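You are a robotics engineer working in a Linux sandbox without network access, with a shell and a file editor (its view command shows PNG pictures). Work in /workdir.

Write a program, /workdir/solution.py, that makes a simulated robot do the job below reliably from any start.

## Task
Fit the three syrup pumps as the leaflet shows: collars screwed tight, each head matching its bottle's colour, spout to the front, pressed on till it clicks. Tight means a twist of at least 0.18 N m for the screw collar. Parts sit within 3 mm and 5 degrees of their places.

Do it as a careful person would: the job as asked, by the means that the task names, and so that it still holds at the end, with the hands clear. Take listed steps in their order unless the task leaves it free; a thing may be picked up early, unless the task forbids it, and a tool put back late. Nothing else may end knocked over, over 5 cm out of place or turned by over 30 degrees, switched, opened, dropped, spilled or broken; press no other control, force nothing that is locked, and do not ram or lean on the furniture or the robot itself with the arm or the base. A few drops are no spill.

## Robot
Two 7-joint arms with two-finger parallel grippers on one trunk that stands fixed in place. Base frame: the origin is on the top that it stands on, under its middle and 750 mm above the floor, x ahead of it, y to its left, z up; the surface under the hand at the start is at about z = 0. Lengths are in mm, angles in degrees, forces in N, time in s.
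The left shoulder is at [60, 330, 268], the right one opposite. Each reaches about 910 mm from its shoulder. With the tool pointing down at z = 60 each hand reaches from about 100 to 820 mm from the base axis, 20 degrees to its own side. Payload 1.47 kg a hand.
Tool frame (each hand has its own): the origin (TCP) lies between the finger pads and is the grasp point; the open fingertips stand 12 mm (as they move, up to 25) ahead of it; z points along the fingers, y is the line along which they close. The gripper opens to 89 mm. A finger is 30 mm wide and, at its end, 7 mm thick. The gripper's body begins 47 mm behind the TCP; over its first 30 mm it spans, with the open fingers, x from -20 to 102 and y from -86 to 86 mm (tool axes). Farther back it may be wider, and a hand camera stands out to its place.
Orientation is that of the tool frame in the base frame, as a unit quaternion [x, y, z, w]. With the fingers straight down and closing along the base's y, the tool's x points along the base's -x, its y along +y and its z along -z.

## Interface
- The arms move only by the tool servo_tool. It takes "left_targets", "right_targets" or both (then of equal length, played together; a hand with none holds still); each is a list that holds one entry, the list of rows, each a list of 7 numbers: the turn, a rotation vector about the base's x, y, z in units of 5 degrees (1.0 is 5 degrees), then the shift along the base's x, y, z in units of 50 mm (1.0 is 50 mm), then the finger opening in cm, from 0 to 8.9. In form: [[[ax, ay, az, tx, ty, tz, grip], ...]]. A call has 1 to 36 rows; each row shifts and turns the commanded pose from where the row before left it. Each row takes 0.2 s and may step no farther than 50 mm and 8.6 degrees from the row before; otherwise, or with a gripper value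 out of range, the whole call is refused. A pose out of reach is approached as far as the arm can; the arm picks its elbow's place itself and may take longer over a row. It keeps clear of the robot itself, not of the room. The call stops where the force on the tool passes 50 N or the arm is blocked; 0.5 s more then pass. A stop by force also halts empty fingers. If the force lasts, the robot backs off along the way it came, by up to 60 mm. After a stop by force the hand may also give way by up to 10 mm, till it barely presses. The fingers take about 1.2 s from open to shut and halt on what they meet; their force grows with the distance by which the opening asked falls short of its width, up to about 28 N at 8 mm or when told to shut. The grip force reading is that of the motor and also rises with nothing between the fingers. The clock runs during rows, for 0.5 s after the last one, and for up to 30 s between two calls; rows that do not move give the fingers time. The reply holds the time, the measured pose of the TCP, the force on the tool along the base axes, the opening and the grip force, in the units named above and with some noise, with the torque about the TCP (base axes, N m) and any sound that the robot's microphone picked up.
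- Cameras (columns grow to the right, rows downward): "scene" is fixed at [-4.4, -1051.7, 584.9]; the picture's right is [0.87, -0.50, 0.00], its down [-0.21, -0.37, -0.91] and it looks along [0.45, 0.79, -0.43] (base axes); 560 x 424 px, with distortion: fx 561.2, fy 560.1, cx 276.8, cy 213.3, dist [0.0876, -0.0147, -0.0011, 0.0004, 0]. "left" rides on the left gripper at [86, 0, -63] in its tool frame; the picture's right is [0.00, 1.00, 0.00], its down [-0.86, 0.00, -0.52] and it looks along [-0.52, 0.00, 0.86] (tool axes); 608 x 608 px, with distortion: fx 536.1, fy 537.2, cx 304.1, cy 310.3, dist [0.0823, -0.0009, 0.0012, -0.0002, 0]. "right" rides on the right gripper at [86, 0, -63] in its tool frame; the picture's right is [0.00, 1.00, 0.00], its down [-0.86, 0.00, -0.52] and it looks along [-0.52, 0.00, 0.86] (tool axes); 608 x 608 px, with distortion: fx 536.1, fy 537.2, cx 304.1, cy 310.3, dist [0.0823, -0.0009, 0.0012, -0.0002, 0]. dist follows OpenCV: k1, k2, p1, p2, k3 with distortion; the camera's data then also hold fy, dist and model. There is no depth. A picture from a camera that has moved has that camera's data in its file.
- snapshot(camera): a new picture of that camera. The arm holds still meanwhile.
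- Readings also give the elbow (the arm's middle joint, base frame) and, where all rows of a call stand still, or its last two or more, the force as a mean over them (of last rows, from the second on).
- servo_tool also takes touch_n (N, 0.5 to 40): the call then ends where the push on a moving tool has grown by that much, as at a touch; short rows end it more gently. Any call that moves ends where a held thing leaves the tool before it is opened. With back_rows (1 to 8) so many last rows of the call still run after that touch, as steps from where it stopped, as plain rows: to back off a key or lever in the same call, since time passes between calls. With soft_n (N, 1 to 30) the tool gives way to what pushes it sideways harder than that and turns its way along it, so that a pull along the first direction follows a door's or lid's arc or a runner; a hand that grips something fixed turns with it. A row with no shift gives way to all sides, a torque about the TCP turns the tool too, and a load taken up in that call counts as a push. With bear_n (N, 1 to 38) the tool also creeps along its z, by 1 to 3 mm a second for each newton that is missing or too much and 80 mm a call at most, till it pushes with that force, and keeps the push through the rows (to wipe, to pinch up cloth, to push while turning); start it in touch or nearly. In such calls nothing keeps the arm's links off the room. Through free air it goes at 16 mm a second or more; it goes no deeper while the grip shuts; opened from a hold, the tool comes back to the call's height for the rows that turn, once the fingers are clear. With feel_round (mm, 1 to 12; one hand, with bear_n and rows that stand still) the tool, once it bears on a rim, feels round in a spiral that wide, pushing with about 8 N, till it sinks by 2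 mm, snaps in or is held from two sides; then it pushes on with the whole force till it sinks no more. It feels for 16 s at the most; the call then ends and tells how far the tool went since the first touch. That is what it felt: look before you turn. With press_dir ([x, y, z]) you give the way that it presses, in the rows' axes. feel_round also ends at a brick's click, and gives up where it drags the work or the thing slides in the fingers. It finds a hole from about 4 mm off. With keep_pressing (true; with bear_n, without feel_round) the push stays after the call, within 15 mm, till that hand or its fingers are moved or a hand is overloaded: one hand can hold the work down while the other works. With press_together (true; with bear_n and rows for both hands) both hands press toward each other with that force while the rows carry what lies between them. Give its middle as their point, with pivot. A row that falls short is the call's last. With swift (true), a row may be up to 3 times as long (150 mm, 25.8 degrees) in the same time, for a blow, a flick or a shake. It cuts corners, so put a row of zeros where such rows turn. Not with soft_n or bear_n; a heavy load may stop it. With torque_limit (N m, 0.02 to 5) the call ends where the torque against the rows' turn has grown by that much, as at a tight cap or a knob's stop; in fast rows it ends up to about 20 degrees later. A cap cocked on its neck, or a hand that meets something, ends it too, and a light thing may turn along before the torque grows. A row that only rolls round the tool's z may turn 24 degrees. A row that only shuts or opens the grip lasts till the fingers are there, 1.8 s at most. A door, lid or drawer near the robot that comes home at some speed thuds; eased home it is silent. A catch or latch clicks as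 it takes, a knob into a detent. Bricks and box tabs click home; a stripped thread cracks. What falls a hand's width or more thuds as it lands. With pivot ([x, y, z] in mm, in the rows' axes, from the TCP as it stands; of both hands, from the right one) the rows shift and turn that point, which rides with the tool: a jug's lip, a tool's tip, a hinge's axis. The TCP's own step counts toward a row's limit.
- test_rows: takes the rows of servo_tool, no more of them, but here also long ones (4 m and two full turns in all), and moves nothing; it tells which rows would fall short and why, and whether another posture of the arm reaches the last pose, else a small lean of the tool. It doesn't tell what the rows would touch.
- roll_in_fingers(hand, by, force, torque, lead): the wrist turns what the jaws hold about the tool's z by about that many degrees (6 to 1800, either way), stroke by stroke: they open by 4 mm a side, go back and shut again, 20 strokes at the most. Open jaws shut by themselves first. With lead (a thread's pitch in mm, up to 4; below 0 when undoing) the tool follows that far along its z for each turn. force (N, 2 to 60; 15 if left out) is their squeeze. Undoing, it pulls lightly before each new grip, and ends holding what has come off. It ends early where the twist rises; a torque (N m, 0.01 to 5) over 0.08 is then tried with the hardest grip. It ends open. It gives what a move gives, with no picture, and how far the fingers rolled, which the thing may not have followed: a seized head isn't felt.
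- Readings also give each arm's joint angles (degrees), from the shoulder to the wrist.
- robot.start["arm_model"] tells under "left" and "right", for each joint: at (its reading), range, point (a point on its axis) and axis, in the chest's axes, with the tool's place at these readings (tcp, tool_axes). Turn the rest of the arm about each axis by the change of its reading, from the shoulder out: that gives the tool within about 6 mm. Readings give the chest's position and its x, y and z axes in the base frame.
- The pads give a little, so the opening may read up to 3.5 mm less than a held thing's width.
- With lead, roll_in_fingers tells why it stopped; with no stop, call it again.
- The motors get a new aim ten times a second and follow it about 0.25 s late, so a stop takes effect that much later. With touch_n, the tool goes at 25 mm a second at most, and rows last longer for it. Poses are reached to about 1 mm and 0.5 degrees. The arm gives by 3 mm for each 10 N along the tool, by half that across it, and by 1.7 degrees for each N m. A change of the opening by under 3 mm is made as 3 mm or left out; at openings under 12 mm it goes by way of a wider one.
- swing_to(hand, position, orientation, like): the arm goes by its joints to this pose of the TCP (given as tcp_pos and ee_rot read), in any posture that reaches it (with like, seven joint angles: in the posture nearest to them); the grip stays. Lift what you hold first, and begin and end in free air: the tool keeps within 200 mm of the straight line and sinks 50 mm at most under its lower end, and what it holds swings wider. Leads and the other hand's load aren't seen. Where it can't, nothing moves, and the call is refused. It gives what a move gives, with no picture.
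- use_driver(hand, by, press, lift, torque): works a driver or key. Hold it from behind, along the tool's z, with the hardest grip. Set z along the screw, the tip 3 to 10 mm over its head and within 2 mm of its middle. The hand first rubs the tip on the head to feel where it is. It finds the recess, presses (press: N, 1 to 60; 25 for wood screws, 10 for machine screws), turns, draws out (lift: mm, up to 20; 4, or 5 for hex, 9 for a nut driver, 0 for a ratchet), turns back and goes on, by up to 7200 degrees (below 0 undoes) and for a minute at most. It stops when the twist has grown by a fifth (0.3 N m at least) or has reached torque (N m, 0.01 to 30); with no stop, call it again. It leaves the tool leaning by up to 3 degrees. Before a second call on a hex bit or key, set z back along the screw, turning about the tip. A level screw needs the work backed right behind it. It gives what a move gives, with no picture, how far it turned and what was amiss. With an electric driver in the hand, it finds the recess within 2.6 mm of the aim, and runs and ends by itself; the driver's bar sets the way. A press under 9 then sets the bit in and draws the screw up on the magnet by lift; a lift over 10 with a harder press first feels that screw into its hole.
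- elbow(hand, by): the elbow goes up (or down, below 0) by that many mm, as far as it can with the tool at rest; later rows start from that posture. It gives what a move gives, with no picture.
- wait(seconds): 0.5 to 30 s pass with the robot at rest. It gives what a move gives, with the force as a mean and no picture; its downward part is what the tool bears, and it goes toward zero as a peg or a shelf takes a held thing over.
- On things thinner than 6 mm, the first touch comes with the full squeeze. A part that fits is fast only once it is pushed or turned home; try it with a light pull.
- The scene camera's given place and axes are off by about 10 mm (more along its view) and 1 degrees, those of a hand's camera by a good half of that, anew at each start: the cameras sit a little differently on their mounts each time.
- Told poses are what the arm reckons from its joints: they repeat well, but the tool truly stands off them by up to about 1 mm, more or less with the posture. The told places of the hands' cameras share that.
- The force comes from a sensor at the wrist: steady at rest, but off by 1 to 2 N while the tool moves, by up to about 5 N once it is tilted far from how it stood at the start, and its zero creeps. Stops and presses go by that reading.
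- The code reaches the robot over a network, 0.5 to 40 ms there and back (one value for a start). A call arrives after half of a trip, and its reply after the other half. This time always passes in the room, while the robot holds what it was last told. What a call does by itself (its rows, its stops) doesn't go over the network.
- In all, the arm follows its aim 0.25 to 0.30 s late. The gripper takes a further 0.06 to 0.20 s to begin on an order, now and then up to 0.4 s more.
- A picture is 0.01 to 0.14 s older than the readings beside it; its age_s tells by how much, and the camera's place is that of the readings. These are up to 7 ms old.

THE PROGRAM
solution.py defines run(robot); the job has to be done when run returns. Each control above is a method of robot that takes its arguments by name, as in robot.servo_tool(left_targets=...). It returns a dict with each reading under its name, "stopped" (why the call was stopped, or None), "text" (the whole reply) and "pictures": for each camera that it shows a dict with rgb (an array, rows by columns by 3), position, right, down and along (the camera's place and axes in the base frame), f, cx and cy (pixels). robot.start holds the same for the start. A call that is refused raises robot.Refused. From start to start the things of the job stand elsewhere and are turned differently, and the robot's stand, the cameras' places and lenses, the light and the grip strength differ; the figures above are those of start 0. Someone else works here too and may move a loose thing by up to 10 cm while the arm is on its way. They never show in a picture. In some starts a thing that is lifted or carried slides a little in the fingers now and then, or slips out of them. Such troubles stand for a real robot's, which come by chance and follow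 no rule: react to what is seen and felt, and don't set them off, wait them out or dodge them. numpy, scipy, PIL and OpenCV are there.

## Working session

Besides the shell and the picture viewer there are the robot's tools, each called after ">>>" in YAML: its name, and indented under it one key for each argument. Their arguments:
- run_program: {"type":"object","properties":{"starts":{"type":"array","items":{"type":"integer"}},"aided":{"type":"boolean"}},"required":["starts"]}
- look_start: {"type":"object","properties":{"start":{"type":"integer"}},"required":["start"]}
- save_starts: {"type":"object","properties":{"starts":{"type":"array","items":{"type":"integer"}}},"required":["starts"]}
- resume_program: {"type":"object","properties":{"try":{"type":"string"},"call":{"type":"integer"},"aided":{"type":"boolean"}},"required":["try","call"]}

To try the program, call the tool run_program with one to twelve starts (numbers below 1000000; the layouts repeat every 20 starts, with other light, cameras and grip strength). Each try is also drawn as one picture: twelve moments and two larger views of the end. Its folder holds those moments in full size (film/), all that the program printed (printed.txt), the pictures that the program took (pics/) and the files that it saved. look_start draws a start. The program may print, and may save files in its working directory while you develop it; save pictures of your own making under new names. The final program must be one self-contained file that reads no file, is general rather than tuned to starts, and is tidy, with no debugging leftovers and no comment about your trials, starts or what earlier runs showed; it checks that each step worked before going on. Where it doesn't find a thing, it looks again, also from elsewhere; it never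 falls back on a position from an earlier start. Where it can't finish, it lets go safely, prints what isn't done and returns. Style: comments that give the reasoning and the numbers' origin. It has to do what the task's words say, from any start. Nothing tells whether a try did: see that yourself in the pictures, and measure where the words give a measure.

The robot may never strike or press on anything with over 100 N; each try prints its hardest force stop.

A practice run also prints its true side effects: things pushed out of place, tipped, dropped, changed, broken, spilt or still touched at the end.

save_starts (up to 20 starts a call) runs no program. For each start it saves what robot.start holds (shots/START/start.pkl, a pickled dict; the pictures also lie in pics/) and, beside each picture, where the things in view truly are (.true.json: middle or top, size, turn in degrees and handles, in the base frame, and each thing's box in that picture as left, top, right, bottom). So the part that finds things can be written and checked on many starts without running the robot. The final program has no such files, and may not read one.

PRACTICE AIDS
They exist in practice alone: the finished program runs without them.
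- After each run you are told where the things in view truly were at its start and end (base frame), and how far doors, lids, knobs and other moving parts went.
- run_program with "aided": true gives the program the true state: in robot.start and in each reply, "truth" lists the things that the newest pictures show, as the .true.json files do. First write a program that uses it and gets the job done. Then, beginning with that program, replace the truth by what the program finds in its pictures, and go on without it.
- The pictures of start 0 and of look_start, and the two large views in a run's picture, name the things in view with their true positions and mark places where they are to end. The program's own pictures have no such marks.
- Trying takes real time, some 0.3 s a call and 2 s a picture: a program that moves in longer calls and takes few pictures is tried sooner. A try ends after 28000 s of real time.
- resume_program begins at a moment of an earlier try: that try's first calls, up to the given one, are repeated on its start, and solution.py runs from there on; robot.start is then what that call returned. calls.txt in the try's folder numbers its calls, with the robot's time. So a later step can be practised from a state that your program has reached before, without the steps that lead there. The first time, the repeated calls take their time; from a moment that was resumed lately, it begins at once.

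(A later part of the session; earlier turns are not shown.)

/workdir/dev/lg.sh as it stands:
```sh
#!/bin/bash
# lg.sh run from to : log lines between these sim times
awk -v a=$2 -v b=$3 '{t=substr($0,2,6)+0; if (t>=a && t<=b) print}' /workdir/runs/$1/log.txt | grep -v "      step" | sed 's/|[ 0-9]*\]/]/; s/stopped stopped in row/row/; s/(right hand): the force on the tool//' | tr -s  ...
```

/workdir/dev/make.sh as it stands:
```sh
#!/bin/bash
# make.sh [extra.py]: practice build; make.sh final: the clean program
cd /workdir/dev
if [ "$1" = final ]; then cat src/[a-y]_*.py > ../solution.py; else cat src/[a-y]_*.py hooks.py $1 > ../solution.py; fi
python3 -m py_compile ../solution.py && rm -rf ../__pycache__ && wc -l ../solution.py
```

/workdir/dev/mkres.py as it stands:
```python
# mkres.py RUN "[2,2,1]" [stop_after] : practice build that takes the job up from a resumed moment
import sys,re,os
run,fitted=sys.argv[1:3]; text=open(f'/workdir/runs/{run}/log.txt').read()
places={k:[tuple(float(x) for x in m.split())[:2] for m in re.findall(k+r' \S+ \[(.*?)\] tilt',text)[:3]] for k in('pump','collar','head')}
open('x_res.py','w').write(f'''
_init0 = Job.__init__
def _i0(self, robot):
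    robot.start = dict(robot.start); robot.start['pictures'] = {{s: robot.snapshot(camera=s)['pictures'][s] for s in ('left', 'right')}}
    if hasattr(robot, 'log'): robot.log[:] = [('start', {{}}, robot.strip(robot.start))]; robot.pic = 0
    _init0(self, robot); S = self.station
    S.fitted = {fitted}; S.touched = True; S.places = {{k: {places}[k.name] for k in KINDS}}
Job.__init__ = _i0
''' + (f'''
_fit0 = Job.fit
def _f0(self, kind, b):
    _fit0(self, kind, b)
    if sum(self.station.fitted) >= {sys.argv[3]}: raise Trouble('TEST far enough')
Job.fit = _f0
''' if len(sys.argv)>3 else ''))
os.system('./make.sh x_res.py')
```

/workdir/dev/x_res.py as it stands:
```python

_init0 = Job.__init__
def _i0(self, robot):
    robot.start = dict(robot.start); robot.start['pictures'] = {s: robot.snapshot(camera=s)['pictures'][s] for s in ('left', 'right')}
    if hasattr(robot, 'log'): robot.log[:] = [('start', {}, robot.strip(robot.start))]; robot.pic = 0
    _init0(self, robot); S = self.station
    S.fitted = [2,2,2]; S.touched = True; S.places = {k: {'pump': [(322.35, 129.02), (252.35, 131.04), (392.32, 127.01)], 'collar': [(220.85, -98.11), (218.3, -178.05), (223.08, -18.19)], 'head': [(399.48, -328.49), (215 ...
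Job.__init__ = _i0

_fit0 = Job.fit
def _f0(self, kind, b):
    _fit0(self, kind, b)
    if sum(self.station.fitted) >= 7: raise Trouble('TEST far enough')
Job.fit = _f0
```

View /workdir/dev/m.png

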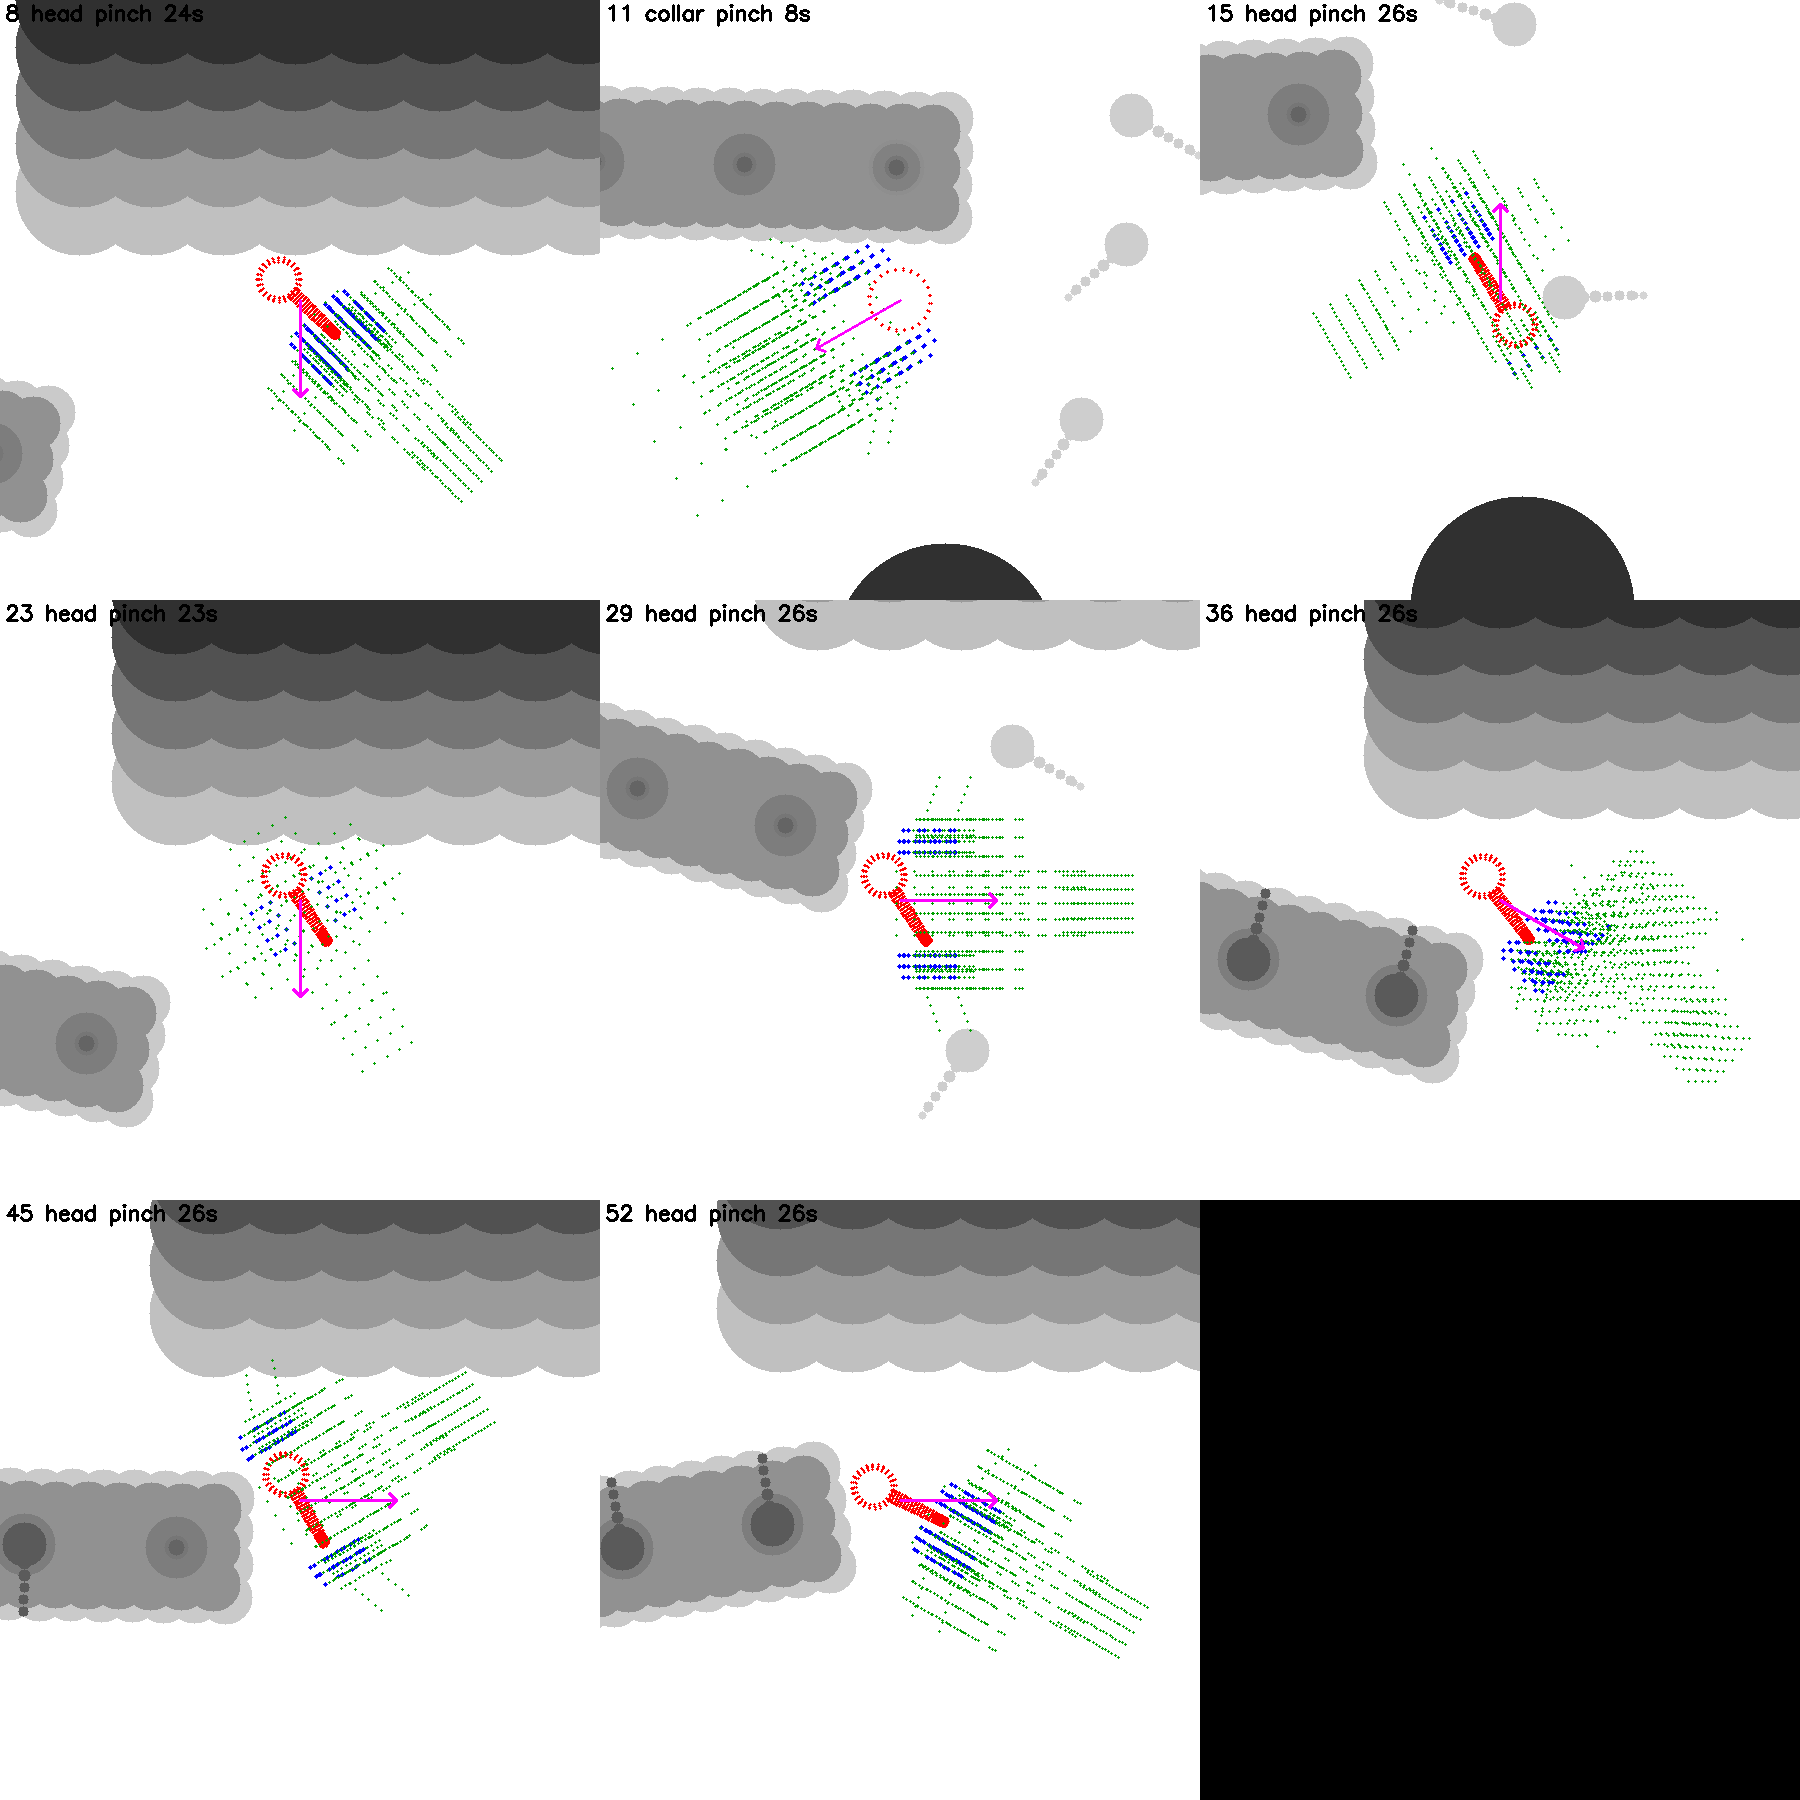

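View /workdir/dev/m2.png

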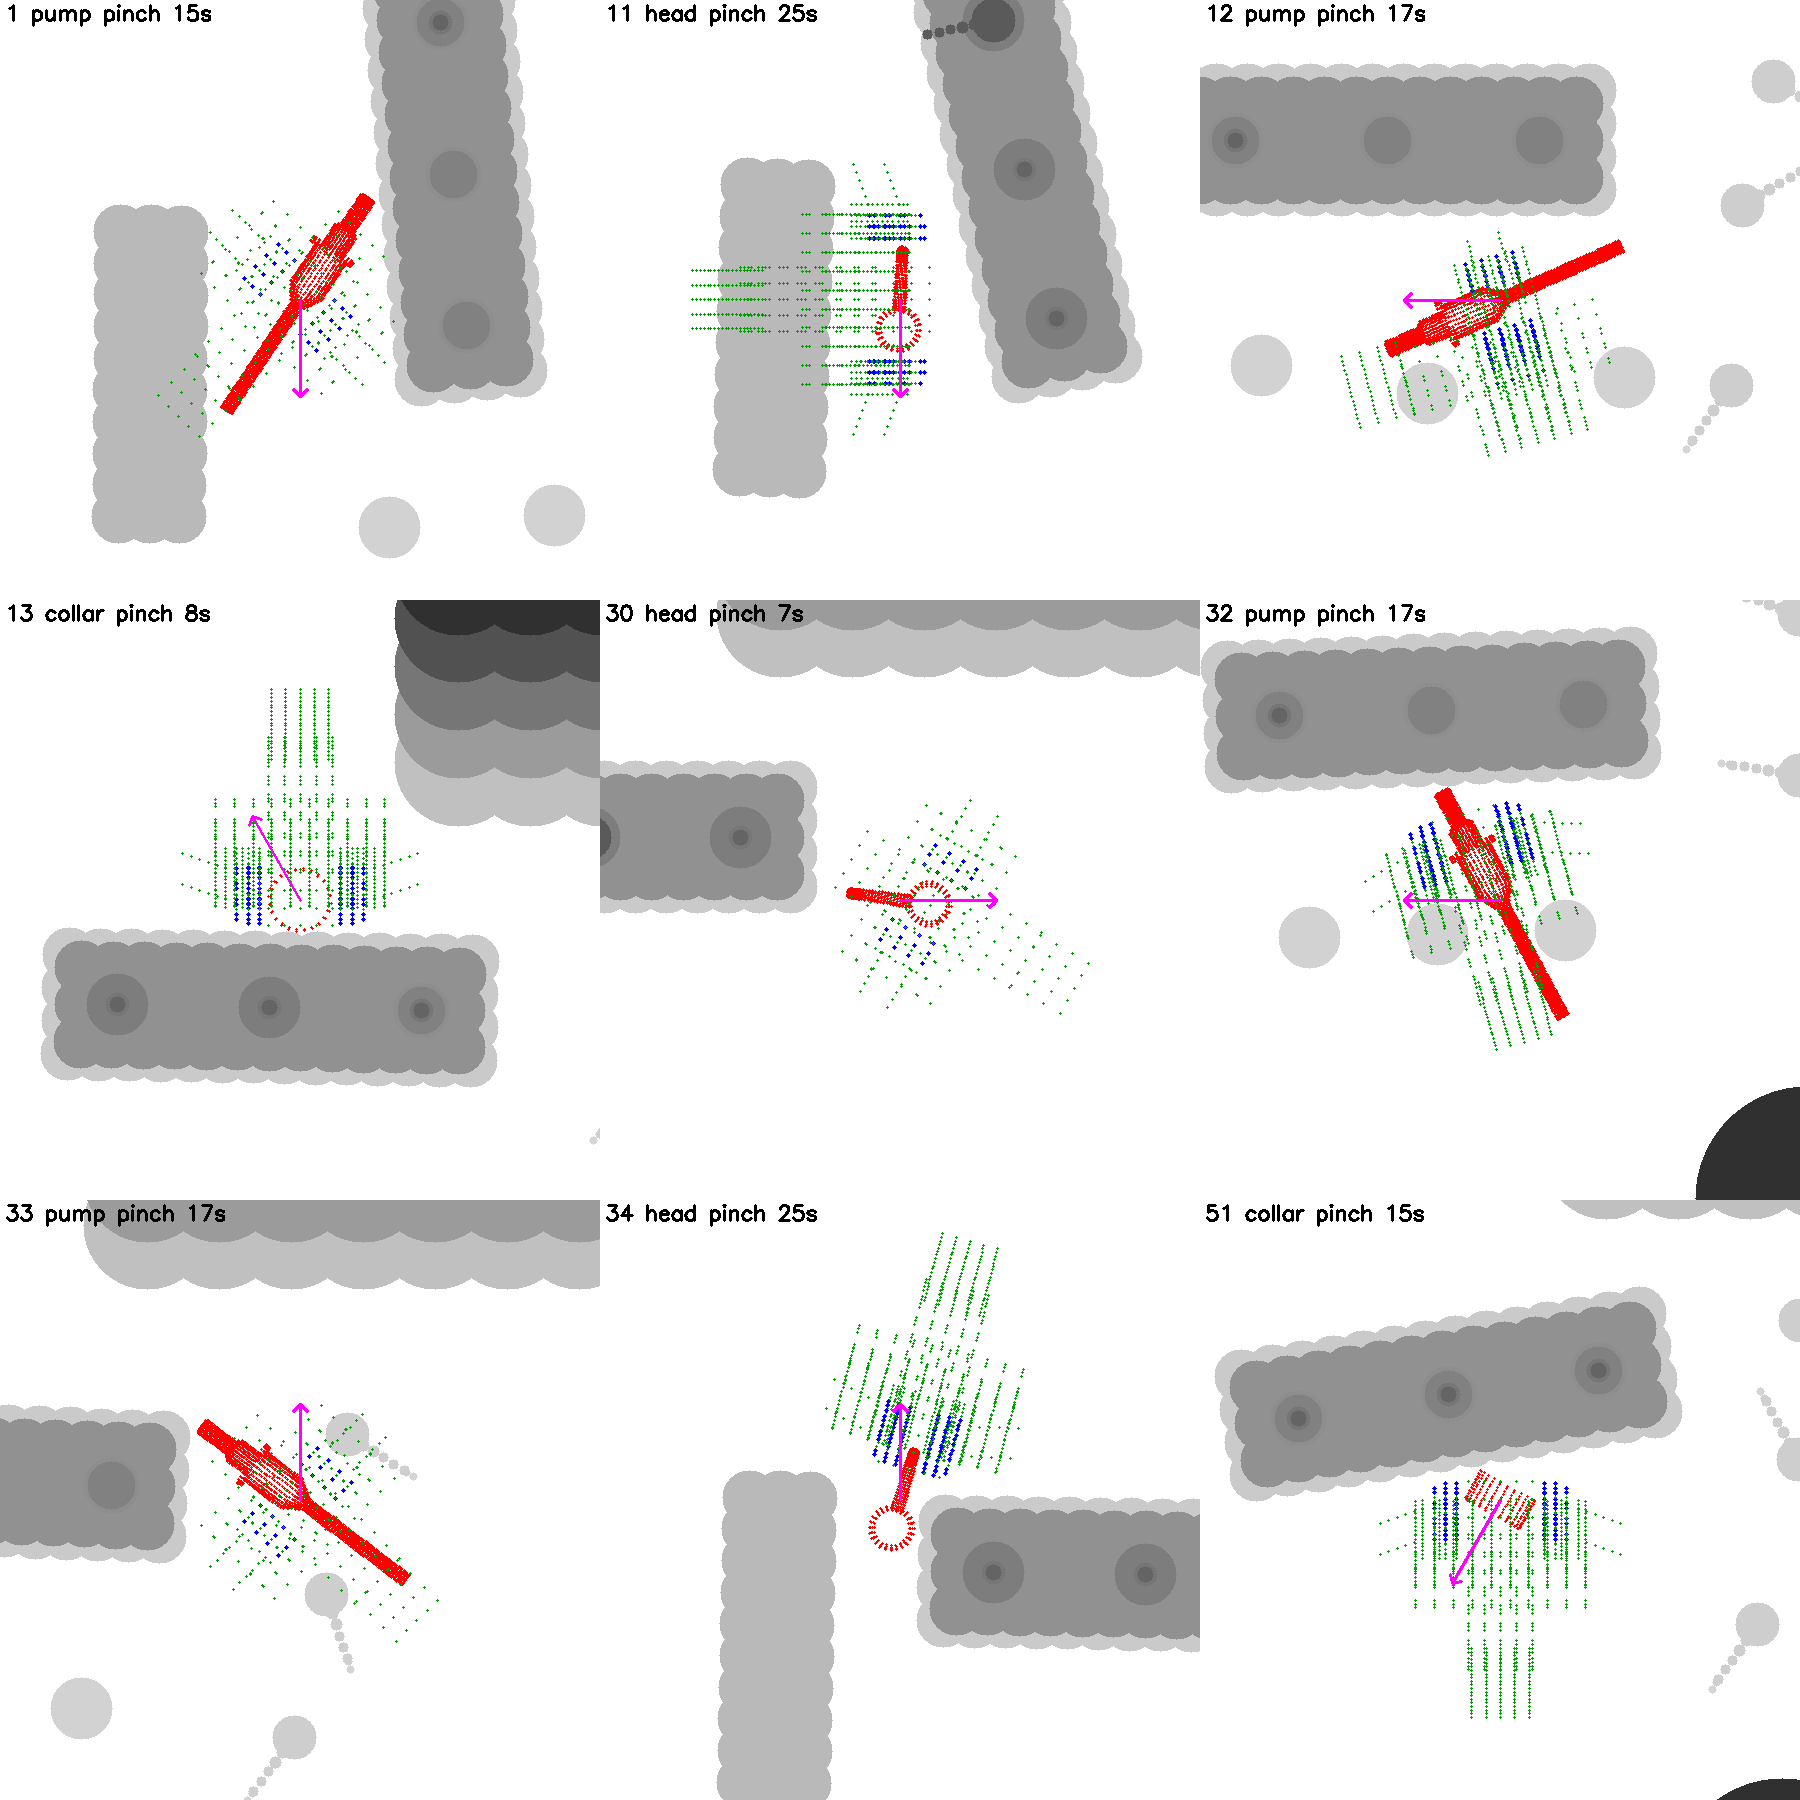

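```bash
cd /workdir/dev; python3 mkres.py 025_start50 "[2,2,2]" 7; awk 'length>120' src/*.py
```

```text
1657 ../solution.py
```

>>> resume_program:
  try: "029_start210"
  call: 416
  aided: true

```text
start 210: the program ran to its end; ended at 1209 s after 149 calls; force stops 0; side effects: none; picture: runs/031_start210/film.png
truly, at the start (base frame, mm): syrup rack middle [361.0, -102.0, 76.0], turned -92.0 degrees; syrup pump middle [252.0, 131.0, 92.0], turned -92.0 degrees; syrup pump middle [322.0, 129.0, 92.0], turned -92.0 degrees; syrup pump middle [392.0, 127.0, 92.0], turned -92.0 degrees; screw collar middle [223.0, -18.0, 18.0], turned -92.0 degrees; pump head middle [289.0, -331.0, 21.0], turned -72.0 degrees; screw collar middle [221.0, -98.0, 18.0], turned -92.0 degrees; pump head middle [200.0, -311.0, 21.0], turned -127.0 degrees; screw collar middle [218.0, -178.0, 18.0], turned -92.0 degrees; pump head middle [389.0, -344.0, 21.0], turned -32.0 degrees; pump holder middle [322.0, 129.0, 36.0], turned -92.0 degrees; leaflet middle [582.0, -431.0, 133.0], turned -90.0 degrees; short blue board middle [296.0, -100.0, 4.0], turned -92.0 degrees
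truly, at the end (base frame, mm): syrup rack middle [361.0, -101.0, 76.0], turned -92.0 degrees; syrup pump middle [363.0, -6.0, 105.0], turned -95.0 degrees; syrup pump middle [361.0, -101.0, 105.0], turned -94.0 degrees; syrup pump middle [358.0, -196.0, 105.0], turned -94.0 degrees; screw collar middle [363.0, -6.0, 140.0], turned -101.0 degrees; pump head middle [344.0, -6.0, 186.0], turned -92.0 degrees; screw collar middle [361.0, -101.0, 140.0], turned -116.0 degrees; pump head middle [200.0, -311.0, 21.0], turned -127.0 degrees; screw collar middle [358.0, -196.0, 140.0], turned -42.0 degrees; pump head middle [389.0, -344.0, 21.0], turned -32.0 degrees; pump holder middle [322.0, 130.0, 36.0], turned -92.0 degrees; short blue board middle [296.0, -100.0, 4.0], turned -92.0 degrees
Red bottle: the head had to be drawn into the open first.
Stopped: TEST far enough.
Not done on the yellow bottle: head.
Not done on the green bottle: head.
```

```bash
cd /workdir/dev; ./lg.sh $(ls ../runs | tail -1) 0 3000 230 | grep -v "pic \|locate\[conf\|locate\[spot_\|track_rack" | head -70
```

```text
[ 977.3] calibrate 0.26 [ 3.56 -1.39 11.13] [-0.32 -0.11 -0.23]
[ 977.3] calibrate 0.23 [ 3.43 -0.86 10.66] [-0.26 -0.1 -0.23]
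[ 977.3] SURVEY rack [ 360.03 -101.34 142.38] [ 0.37 -0.41 -91.51] fitted [2, 2, 2]
[ 977.3] head 2 [ 398.68 -327.36 33.89] tilt 0.0 yaw -121.9 s 0.79 n 4
[ 977.3] head 1 [ 214.71 -322.77 33.67] tilt 0.0 yaw 142.6 s 0.79 n 3
[ 977.3] head 0 [ 366.19 -266.44 32.93] tilt 0.0 yaw -161.3 s 0.56 n 1
[1022.3] locate[reach] moved [-0.93 -0.5 0.36] [ 0.18 -0.02 1.86] support 0.88
[1026.1] locate[reach] moved [0.34 0.35 0.33] [-0.41 1.1 -0.82] support 0.76
[1029.5] grip 0 -> 63.3
[1035.6] call 43 servo_tool heard None row 1 changed [319.5, -335.0, 37.8] [0.0, -0.8, 0.3] w 63.3 
[1040.3] SET DOWN
[1040.3] CARRIED OUT head 0 [ 366.71 -266.11 33.62] tilt 1.1 yaw -160.2 s 0.56 n 1 w 63 tool [ 348.66 -283.27 38.03] [-119.27 119.27 15.7 ] way [-30. -51.96 0. ]
[1040.3] >>> Red bottle: the head had to be drawn into the open first.
[1072.5] SURVEY rack [ 360.22 -101.04 142.51] [ 0.3 -0.25 -91.51] fitted [2, 2, 2]
[1072.5] head 2 [ 398.85 -327.23 33.99] tilt 0.0 yaw -122.0 s 0.79 n 4
[1072.5] head 1 [ 214.57 -322.73 33.61] tilt 0.0 yaw 142.6 s 0.77 n 3
[1072.5] head 0 [ 336.96 -317.45 33.54] tilt 0.0 yaw -160.5 s 0.71 n 3
[1100.6] locate[reach] moved [-0.53 0.21 0.08] [-0.01 -0.12 0.42] support 0.82
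[1104.4] locate[reach] moved [-0.16 -0.01 -0.18] [ 0. -0.34 0.12] support 0.76
[1107.0] grip 0 -> 27.6
[1110.4] locate[check_hold] moved [-0.26 -0.3 -0.17] [ 0.19 -0.77 -0.52] support 0.69
[1110.4] PICKED head 0 [ 337.68 -317.41 33.43] tilt 0.5 yaw -160.0 s 0.71 n 3 w 27.6 tool z [-0.01 -0. -1. ] [ 2.4 -26.1 0.4 164.5 0.1 42.1 142.8]
[1120.4] locate[check_hold] moved [-0.64 0.19 0.4 ] [-0.08 -0.79 0.06] support 0.73
[1123.4] locate[check_hold] moved [ 0.07 -0.02 -0.15] [-0.08 -0.3 -0.21] support 0.72
[1127.4] lined up 0 off [ 0.22 -0.17 16.26] [-0.2 0.21 -0.12] tool z [-0.02 -0.02 -1. ]
[1128.6] call 97 servo_tool heard None row 1 changed [363.3, -5.4, 214.8] [0.4, 1.0, -2.1] w 27.6 
[1142.2] press: 15 [363.1 -5.6 211.4] F [-1.64 -2.41 15.68] 
[1172.5] EXAMINE head 0 off [-0.56 -0.62 4.53] [ 0.93 -1.52 0.12] 0.7 rack yaw -91.3 | true [344.0, -5.0, 191.0] yaw -92.0 tilt 2
[1175.8] grip 0 -> 0.0
[1182.1] call 132 servo_tool heard None row 1 changed [361.9, -6.1, 227.5] [-0.2, 0.1, 1.1] w 0.0 
[1191.6] call 139 servo_tool heard snap stopped None [361.9, -6.5, 223.0] [-0.4, -0.9, 15.0] w 0.0 
[1191.6] press: 48 [361.9 -6.5 223. ] F [-0.42 -1.35 14.2 ] snap
[1209.1] EXAMINE head 0 off [ 0.21 -0.27 0.13] [-0.17 0.2 0.2 ] 0.73 rack yaw -91.3 | true [344.0, -6.0, 186.0] yaw -92.0 tilt 1
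[1209.1] >>> Stopped: TEST far enough.
[1209.1] >>> Not done on the yellow bottle: head.
[1209.1] >>> Not done on the green bottle: head.
[1209.1] END
```

```bash
cd /workdir/dev; cp -r src src_v8; ./make.sh
```

```text
1643 ../solution.py
```

>>> run_program:
  starts: [211,212,213,214,216,219,220,223]
  aided: true

```text
start 211: the program ran to its end; ended at 1175 s after 590 calls; force stops 1, the hardest at 50 N; side effects: none; picture: runs/032_start211/film.png
truly, at the start (base frame, mm): syrup rack middle [439.0, -66.0, 74.0], turned -167.0 degrees; syrup pump middle [249.0, 130.0, 92.0], turned -90.0 degrees; syrup pump middle [319.0, 130.0, 92.0], turned -90.0 degrees; syrup pump middle [389.0, 130.0, 92.0], turned -90.0 degrees; screw collar middle [224.0, -20.0, 18.0], turned -90.0 degrees; pump head middle [299.0, -331.0, 21.0], turned -70.0 degrees; screw collar middle [224.0, -100.0, 18.0], turned -90.0 degrees; pump head middle [209.0, -314.0, 21.0], turned -125.0 degrees; screw collar middle [223.0, -180.0, 18.0], turned -90.0 degrees; pump head middle [399.0, -342.0, 21.0], turned -30.0 degrees; pump holder middle [319.0, 130.0, 36.0], turned -90.0 degrees; short blue board middle [299.0, -100.0, 4.0], turned -90.0 degrees; leaflet middle [578.0, -420.0, 133.0], turned -90.0 degrees
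truly, at the end (base frame, mm): syrup rack middle [441.0, -66.0, 74.0], turned -168.0 degrees; syrup pump middle [349.0, -86.0, 105.0], turned -93.0 degrees; syrup pump middle [535.0, -45.0, 101.0], turned -93.0 degrees; syrup pump middle [443.0, -66.0, 103.0], turned -93.0 degrees; screw collar middle [535.0, -45.0, 136.0], turned -114.0 degrees; pump head middle [532.0, -27.0, 182.0], turned -169.0 degrees; screw collar middle [350.0, -86.0, 139.0], turned -82.0 degrees; pump head middle [440.0, -47.0, 184.0], turned -167.0 degrees; screw collar middle [442.0, -66.0, 138.0], turned -41.0 degrees; pump head middle [346.0, -68.0, 185.0], turned -167.0 degrees; short blue board middle [299.0, -100.0, 4.0], turned -90.0 degrees; pump holder middle [319.0, 130.0, 36.0], turned -90.0 degrees; leaflet middle [578.0, -420.0, 133.0], turned -90.0 degrees

start 212: the program ran to its end; ended at 1200 s after 606 calls; force stops 0; side effects: none; picture: runs/032_start212/film.png
truly, at the start (base frame, mm): syrup rack middle [437.0, -24.0, 74.0], turned 157.0 degrees; syrup pump middle [265.0, 130.0, 92.0], turned -90.0 degrees; syrup pump middle [335.0, 130.0, 92.0], turned -90.0 degrees; syrup pump middle [405.0, 130.0, 92.0], turned -90.0 degrees; screw collar middle [240.0, -20.0, 18.0], turned -90.0 degrees; pump head middle [315.0, -331.0, 21.0], turned -70.0 degrees; screw collar middle [240.0, -100.0, 18.0], turned -90.0 degrees; pump head middle [232.0, -296.0, 21.0], turned -120.0 degrees; screw collar middle [255.0, -217.0, 18.0], turned 67.0 degrees; pump head middle [415.0, -341.0, 21.0], turned -30.0 degrees; leaflet middle [585.0, -420.0, 133.0], turned -90.0 degrees; pump holder middle [335.0, 130.0, 36.0], turned -90.0 degrees; short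 blue board middle [315.0, -100.0, 4.0], turned -90.0 degrees
truly, at the end (base frame, mm): syrup rack middle [438.0, -24.0, 74.0], turned 157.0 degrees; syrup pump middle [352.0, 13.0, 105.0], turned -84.0 degrees; syrup pump middle [526.0, -62.0, 102.0], turned -71.0 degrees; syrup pump middle [439.0, -24.0, 103.0], turned -83.0 degrees; screw collar middle [352.0, 13.0, 139.0], turned -103.0 degrees; pump head middle [535.0, -44.0, 183.0], turned 157.0 degrees; screw collar middle [527.0, -61.0, 137.0], turned -94.0 degrees; pump head middle [447.0, -7.0, 184.0], turned 158.0 degrees; screw collar middle [439.0, -24.0, 138.0], turned 143.0 degrees; pump head middle [361.0, 30.0, 186.0], turned 156.0 degrees; pump holder middle [335.0, 130.0, 36.0], turned -90.0 degrees; short blue board middle [315.0, -100.0, 4.0], turned -90.0 degrees

start 213: the program ran to its end; ended at 1892 s after 934 calls; force stops 1, the hardest at 159 N; side effects: none; picture: runs/032_start213/film.png
truly, at the start (base frame, mm): syrup rack middle [359.0, -103.0, 76.0], turned -90.0 degrees; syrup pump middle [244.0, 127.0, 92.0], turned -90.0 degrees; syrup pump middle [314.0, 127.0, 92.0], turned -90.0 degrees; syrup pump middle [384.0, 127.0, 92.0], turned -90.0 degrees; screw collar middle [219.0, -23.0, 18.0], turned -90.0 degrees; pump head middle [306.0, -342.0, 21.0], turned -147.0 degrees; screw collar middle [219.0, -103.0, 18.0], turned -90.0 degrees; pump head middle [205.0, -374.0, 21.0], turned 9.0 degrees; screw collar middle [219.0, -183.0, 18.0], turned -90.0 degrees; pump head middle [395.0, -345.0, 21.0], turned -30.0 degrees; pump holder middle [314.0, 127.0, 36.0], turned -90.0 degrees; leaflet middle [587.0, -397.0, 133.0], turned -91.0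 degrees; short blue board middle [294.0, -103.0, 4.0], turned -90.0 degrees
truly, at the end (base frame, mm): syrup rack middle [359.0, -103.0, 76.0], turned -90.0 degrees; syrup pump middle [359.0, -103.0, 105.0], turned -90.0 degrees; syrup pump middle [360.0, -198.0, 105.0], turned -90.0 degrees; syrup pump middle [359.0, -8.0, 105.0], turned -90.0 degrees; screw collar middle [359.0, -103.0, 140.0], turned -100.0 degrees; pump head middle [340.0, -7.0, 186.0], turned -90.0 degrees; screw collar middle [359.0, -8.0, 140.0], turned -98.0 degrees; pump head middle [340.0, -103.0, 186.0], turned -90.0 degrees; screw collar middle [359.0, -198.0, 140.0], turned -40.0 degrees; pump head middle [341.0, -198.0, 186.0], turned -91.0 degrees; short blue board middle [294.0, -103.0, 4.0], turned -90.0 degrees; leaflet middle [587.0, -397.0, 133.0], turned -91.0 degrees; pump holder middle [314.0, 127.0, 36.0], turned -90.0 degrees
Green bottle: the part slipped out of the fingers.
Green bottle: the head is not as it was seen.
Green bottle: the head had to be laid down elsewhere first.
Green bottle: the head cannot be brought to its bottle in this grip.
Green bottle: the part slipped out of the fingers.

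start 214: the program ran to its end; ended at 1235 s after 626 calls; force stops 1, the hardest at 52 N; side effects: none; picture: runs/032_start214/film.png
truly, at the start (base frame, mm): syrup rack middle [370.0, -121.0, 76.0], turned 99.0 degrees; syrup pump middle [265.0, 130.0, 92.0], turned -90.0 degrees; syrup pump middle [335.0, 130.0, 92.0], turned -90.0 degrees; syrup pump middle [405.0, 130.0, 92.0], turned -90.0 degrees; screw collar middle [240.0, -20.0, 18.0], turned -90.0 degrees; pump head middle [329.0, -340.0, 21.0], turned 119.0 degrees; screw collar middle [248.0, -148.0, 18.0], turned 157.0 degrees; pump head middle [226.0, -314.0, 21.0], turned -125.0 degrees; screw collar middle [228.0, -227.0, 18.0], turned 140.0 degrees; pump head middle [416.0, -341.0, 21.0], turned -30.0 degrees; pump holder middle [335.0, 130.0, 36.0], turned -90.0 degrees; leaflet middle [582.0, -421.0, 133.0], turned -89.0 degrees; short blue board middle [315.0, -100.0, 4.0], turned -90.0 degrees
truly, at the end (base frame, mm): syrup rack middle [370.0, -121.0, 76.0], turned 99.0 degrees; syrup pump middle [385.0, -215.0, 105.0], turned -96.0 degrees; syrup pump middle [355.0, -27.0, 105.0], turned -97.0 degrees; syrup pump middle [370.0, -121.0, 105.0], turned -96.0 degrees; screw collar middle [370.0, -121.0, 140.0], turned -133.0 degrees; pump head middle [404.0, -212.0, 187.0], turned 100.0 degrees; screw collar middle [386.0, -215.0, 140.0], turned 73.0 degrees; pump head middle [388.0, -118.0, 186.0], turned 100.0 degrees; screw collar middle [355.0, -27.0, 140.0], turned 159.0 degrees; pump head middle [374.0, -24.0, 186.0], turned 99.0 degrees; short blue board middle [315.0, -100.0, 4.0], turned -90.0 degrees; pump holder middle [335.0, 130.0, 36.0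], turned -90.0 degrees
Red bottle: the collar is not as it was seen.

start 216: the program ran to its end; ended at 1214 s after 627 calls; force stops 0; side effects: none; picture: runs/032_start216/film.png
truly, at the start (base frame, mm): syrup rack middle [359.0, -186.0, 76.0], turned -71.0 degrees; syrup pump middle [265.0, 79.0, 92.0], turned -93.0 degrees; syrup pump middle [335.0, 75.0, 92.0], turned -93.0 degrees; syrup pump middle [404.0, 72.0, 92.0], turned -93.0 degrees; screw collar middle [232.0, -70.0, 18.0], turned -93.0 degrees; pump head middle [292.0, -385.0, 21.0], turned -73.0 degrees; screw collar middle [217.0, -130.0, 18.0], turned -68.0 degrees; pump head middle [204.0, -363.0, 21.0], turned -128.0 degrees; screw collar middle [225.0, -230.0, 18.0], turned -93.0 degrees; pump head middle [392.0, -399.0, 21.0], turned -33.0 degrees; pump holder middle [335.0, 75.0, 36.0], turned -93.0 degrees; short blue board middle [303.0, -153.0, 4.0], turned -93.0 degrees; leaflet middle [585.0, -470.0, 133.0], turned -90.0 degrees
truly, at the end (base frame, mm): syrup rack middle [359.0, -186.0, 76.0], turned -71.0 degrees; syrup pump middle [389.0, -276.0, 105.0], turned -103.0 degrees; syrup pump middle [358.0, -186.0, 105.0], turned -90.0 degrees; syrup pump middle [328.0, -96.0, 105.0], turned -90.0 degrees; screw collar middle [389.0, -276.0, 140.0], turned -126.0 degrees; pump head middle [310.0, -102.0, 186.0], turned -72.0 degrees; screw collar middle [359.0, -186.0, 140.0], turned 48.0 degrees; pump head middle [340.0, -192.0, 186.0], turned -71.0 degrees; screw collar middle [328.0, -96.0, 140.0], turned -159.0 degrees; pump head middle [371.0, -282.0, 185.0], turned -71.0 degrees; short blue board middle [304.0, -153.0, 4.0], turned -93.0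 degrees; leaflet middle [585.0, -470.0, 133.0], turned -90.0 degrees; pump holder middle [335.0, 76.0, 36.0], turned -93.0 degrees

start 219: the program ran to its end; ended at 1173 s after 603 calls; force stops 1, the hardest at 50 N; side effects: none; picture: runs/032_start219/film.png
truly, at the start (base frame, mm): syrup rack middle [463.0, -116.0, 74.0], turned -175.0 degrees; syrup pump middle [268.0, 74.0, 92.0], turned -90.0 degrees; syrup pump middle [338.0, 73.0, 92.0], turned -90.0 degrees; syrup pump middle [408.0, 73.0, 92.0], turned -90.0 degrees; screw collar middle [242.0, -76.0, 18.0], turned -90.0 degrees; pump head middle [316.0, -388.0, 21.0], turned -70.0 degrees; screw collar middle [250.0, -179.0, 18.0], turned -38.0 degrees; pump head middle [226.0, -370.0, 21.0], turned -125.0 degrees; screw collar middle [232.0, -288.0, 18.0], turned 180.0 degrees; pump head middle [416.0, -399.0, 21.0], turned -30.0 degrees; pump holder middle [338.0, 73.0, 36.0], turned -90.0 degrees; short blue board middle [317.0, -157.0, 4.0], turned -90.0 degrees; leaflet middle [585.0, -470.0, 133.0], turned -90.0 degrees
truly, at the end (base frame, mm): syrup rack middle [465.0, -116.0, 74.0], turned -176.0 degrees; syrup pump middle [371.0, -122.0, 105.0], turned -86.0 degrees; syrup pump middle [465.0, -116.0, 103.0], turned -87.0 degrees; syrup pump middle [559.0, -109.0, 101.0], turned -87.0 degrees; screw collar middle [560.0, -109.0, 136.0], turned -109.0 degrees; pump head middle [560.0, -90.0, 182.0], turned -176.0 degrees; screw collar middle [466.0, -116.0, 138.0], turned -40.0 degrees; pump head middle [465.0, -97.0, 184.0], turned -176.0 degrees; screw collar middle [371.0, -122.0, 139.0], turned -93.0 degrees; pump head middle [371.0, -103.0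, 185.0], turned -176.0 degrees; short blue board middle [317.0, -157.0, 4.0], turned -90.0 degrees; pump holder middle [338.0, 73.0, 36.0], turned -90.0 degrees

start 220: the program ran to its end; ended at 1325 s after 690 calls; force stops 0; side effects: none; picture: runs/032_start220/film.png
truly, at the start (base frame, mm): syrup rack middle [373.0, -121.0, 76.0], turned -100.0 degrees; syrup pump middle [271.0, 80.0, 92.0], turned -90.0 degrees; syrup pump middle [341.0, 80.0, 92.0], turned -90.0 degrees; syrup pump middle [411.0, 81.0, 92.0], turned -90.0 degrees; screw collar middle [246.0, -70.0, 18.0], turned -90.0 degrees; pump head middle [333.0, -392.0, 21.0], turned -50.0 degrees; screw collar middle [247.0, -150.0, 18.0], turned -90.0 degrees; pump head middle [233.0, -364.0, 21.0], turned -125.0 degrees; screw collar middle [261.0, -277.0, 18.0], turned 38.0 degrees; pump head middle [423.0, -390.0, 21.0], turned -30.0 degrees; leaflet middle [585.0, -470.0, 133.0], turned -90.0 degrees; pump holder middle [341.0, 81.0, 36.0], turned -90.0 degrees; short blue board middle [322.0, -150.0, 4.0], turned -90.0 degrees
truly, at the end (base frame, mm): syrup rack middle [374.0, -121.0, 76.0], turned -101.0 degrees; syrup pump middle [356.0, -214.0, 105.0], turned -100.0 degrees; syrup pump middle [391.0, -28.0, 105.0], turned -85.0 degrees; syrup pump middle [373.0, -121.0, 105.0], turned -87.0 degrees; screw collar middle [391.0, -28.0, 140.0], turned -95.0 degrees; pump head middle [372.0, -25.0, 186.0], turned -100.0 degrees; screw collar middle [374.0, -121.0, 140.0], turned -73.0 degrees; pump head middle [355.0, -117.0, 186.0], turned -103.0 degrees; screw collar middle [356.0, -214.0, 140.0], turned -85.0 degrees; pump head middle [337.0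, -210.0, 186.0], turned -102.0 degrees; short blue board middle [322.0, -149.0, 4.0], turned -90.0 degrees; pump holder middle [341.0, 81.0, 36.0], turned -90.0 degrees; leaflet middle [585.0, -470.0, 133.0], turned -90.0 degrees
Red bottle: the right hand was held up at [ 248. -149.   49.].

start 223: the program ran to its end; ended at 1191 s after 603 calls; force stops 0; side effects: none; picture: runs/032_start223/film.png
truly, at the start (base frame, mm): syrup rack middle [376.0, -50.0, 76.0], turned -91.0 degrees; syrup pump middle [265.0, 182.0, 92.0], turned -91.0 degrees; syrup pump middle [335.0, 181.0, 92.0], turned -91.0 degrees; syrup pump middle [405.0, 180.0, 92.0], turned -91.0 degrees; screw collar middle [237.0, 33.0, 18.0], turned -91.0 degrees; pump head middle [307.0, -280.0, 21.0], turned -71.0 degrees; screw collar middle [236.0, -47.0, 18.0], turned -91.0 degrees; pump head middle [218.0, -261.0, 21.0], turned -126.0 degrees; screw collar middle [236.0, -110.0, 18.0], turned -112.0 degrees; pump head middle [407.0, -291.0, 21.0], turned -31.0 degrees; pump holder middle [335.0, 181.0, 36.0], turned -91.0 degrees; short blue board middle [311.0, -48.0, 4.0], turned -91.0 degrees; leaflet middle [585.0, -370.0, 133.0], turned -90.0 degrees
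truly, at the end (base frame, mm): syrup rack middle [376.0, -49.0, 76.0], turned -91.0 degrees; syrup pump middle [378.0, 45.0, 105.0], turned -93.0 degrees; syrup pump middle [376.0, -49.0, 105.0], turned -93.0 degrees; syrup pump middle [374.0, -144.0, 105.0], turned -93.0 degrees; screw collar middle [375.0, -144.0, 140.0], turned -96.0 degrees; pump head middle [359.0, 46.0, 186.0], turned -91.0 degrees; screw collar middle [376.0, -49.0, 140.0], turned -97.0 degrees; pump head middle [357.0, -49.0, 186.0], turned -91.0 degrees; screw collar middle [378.0, 46.0, 140.0], turned -59.0 degrees; pump head middle [355.0, -144.0, 186.0], turned -91.0 degrees; short blue board middle [311.0, -48.0, 4.0], turned -91.0 degrees; leaflet middle [585.0, -370.0, 133.0], turned -90.0 degrees; pump holder middle [335.0, 181.0, 36.0], turned -91.0 degrees
```

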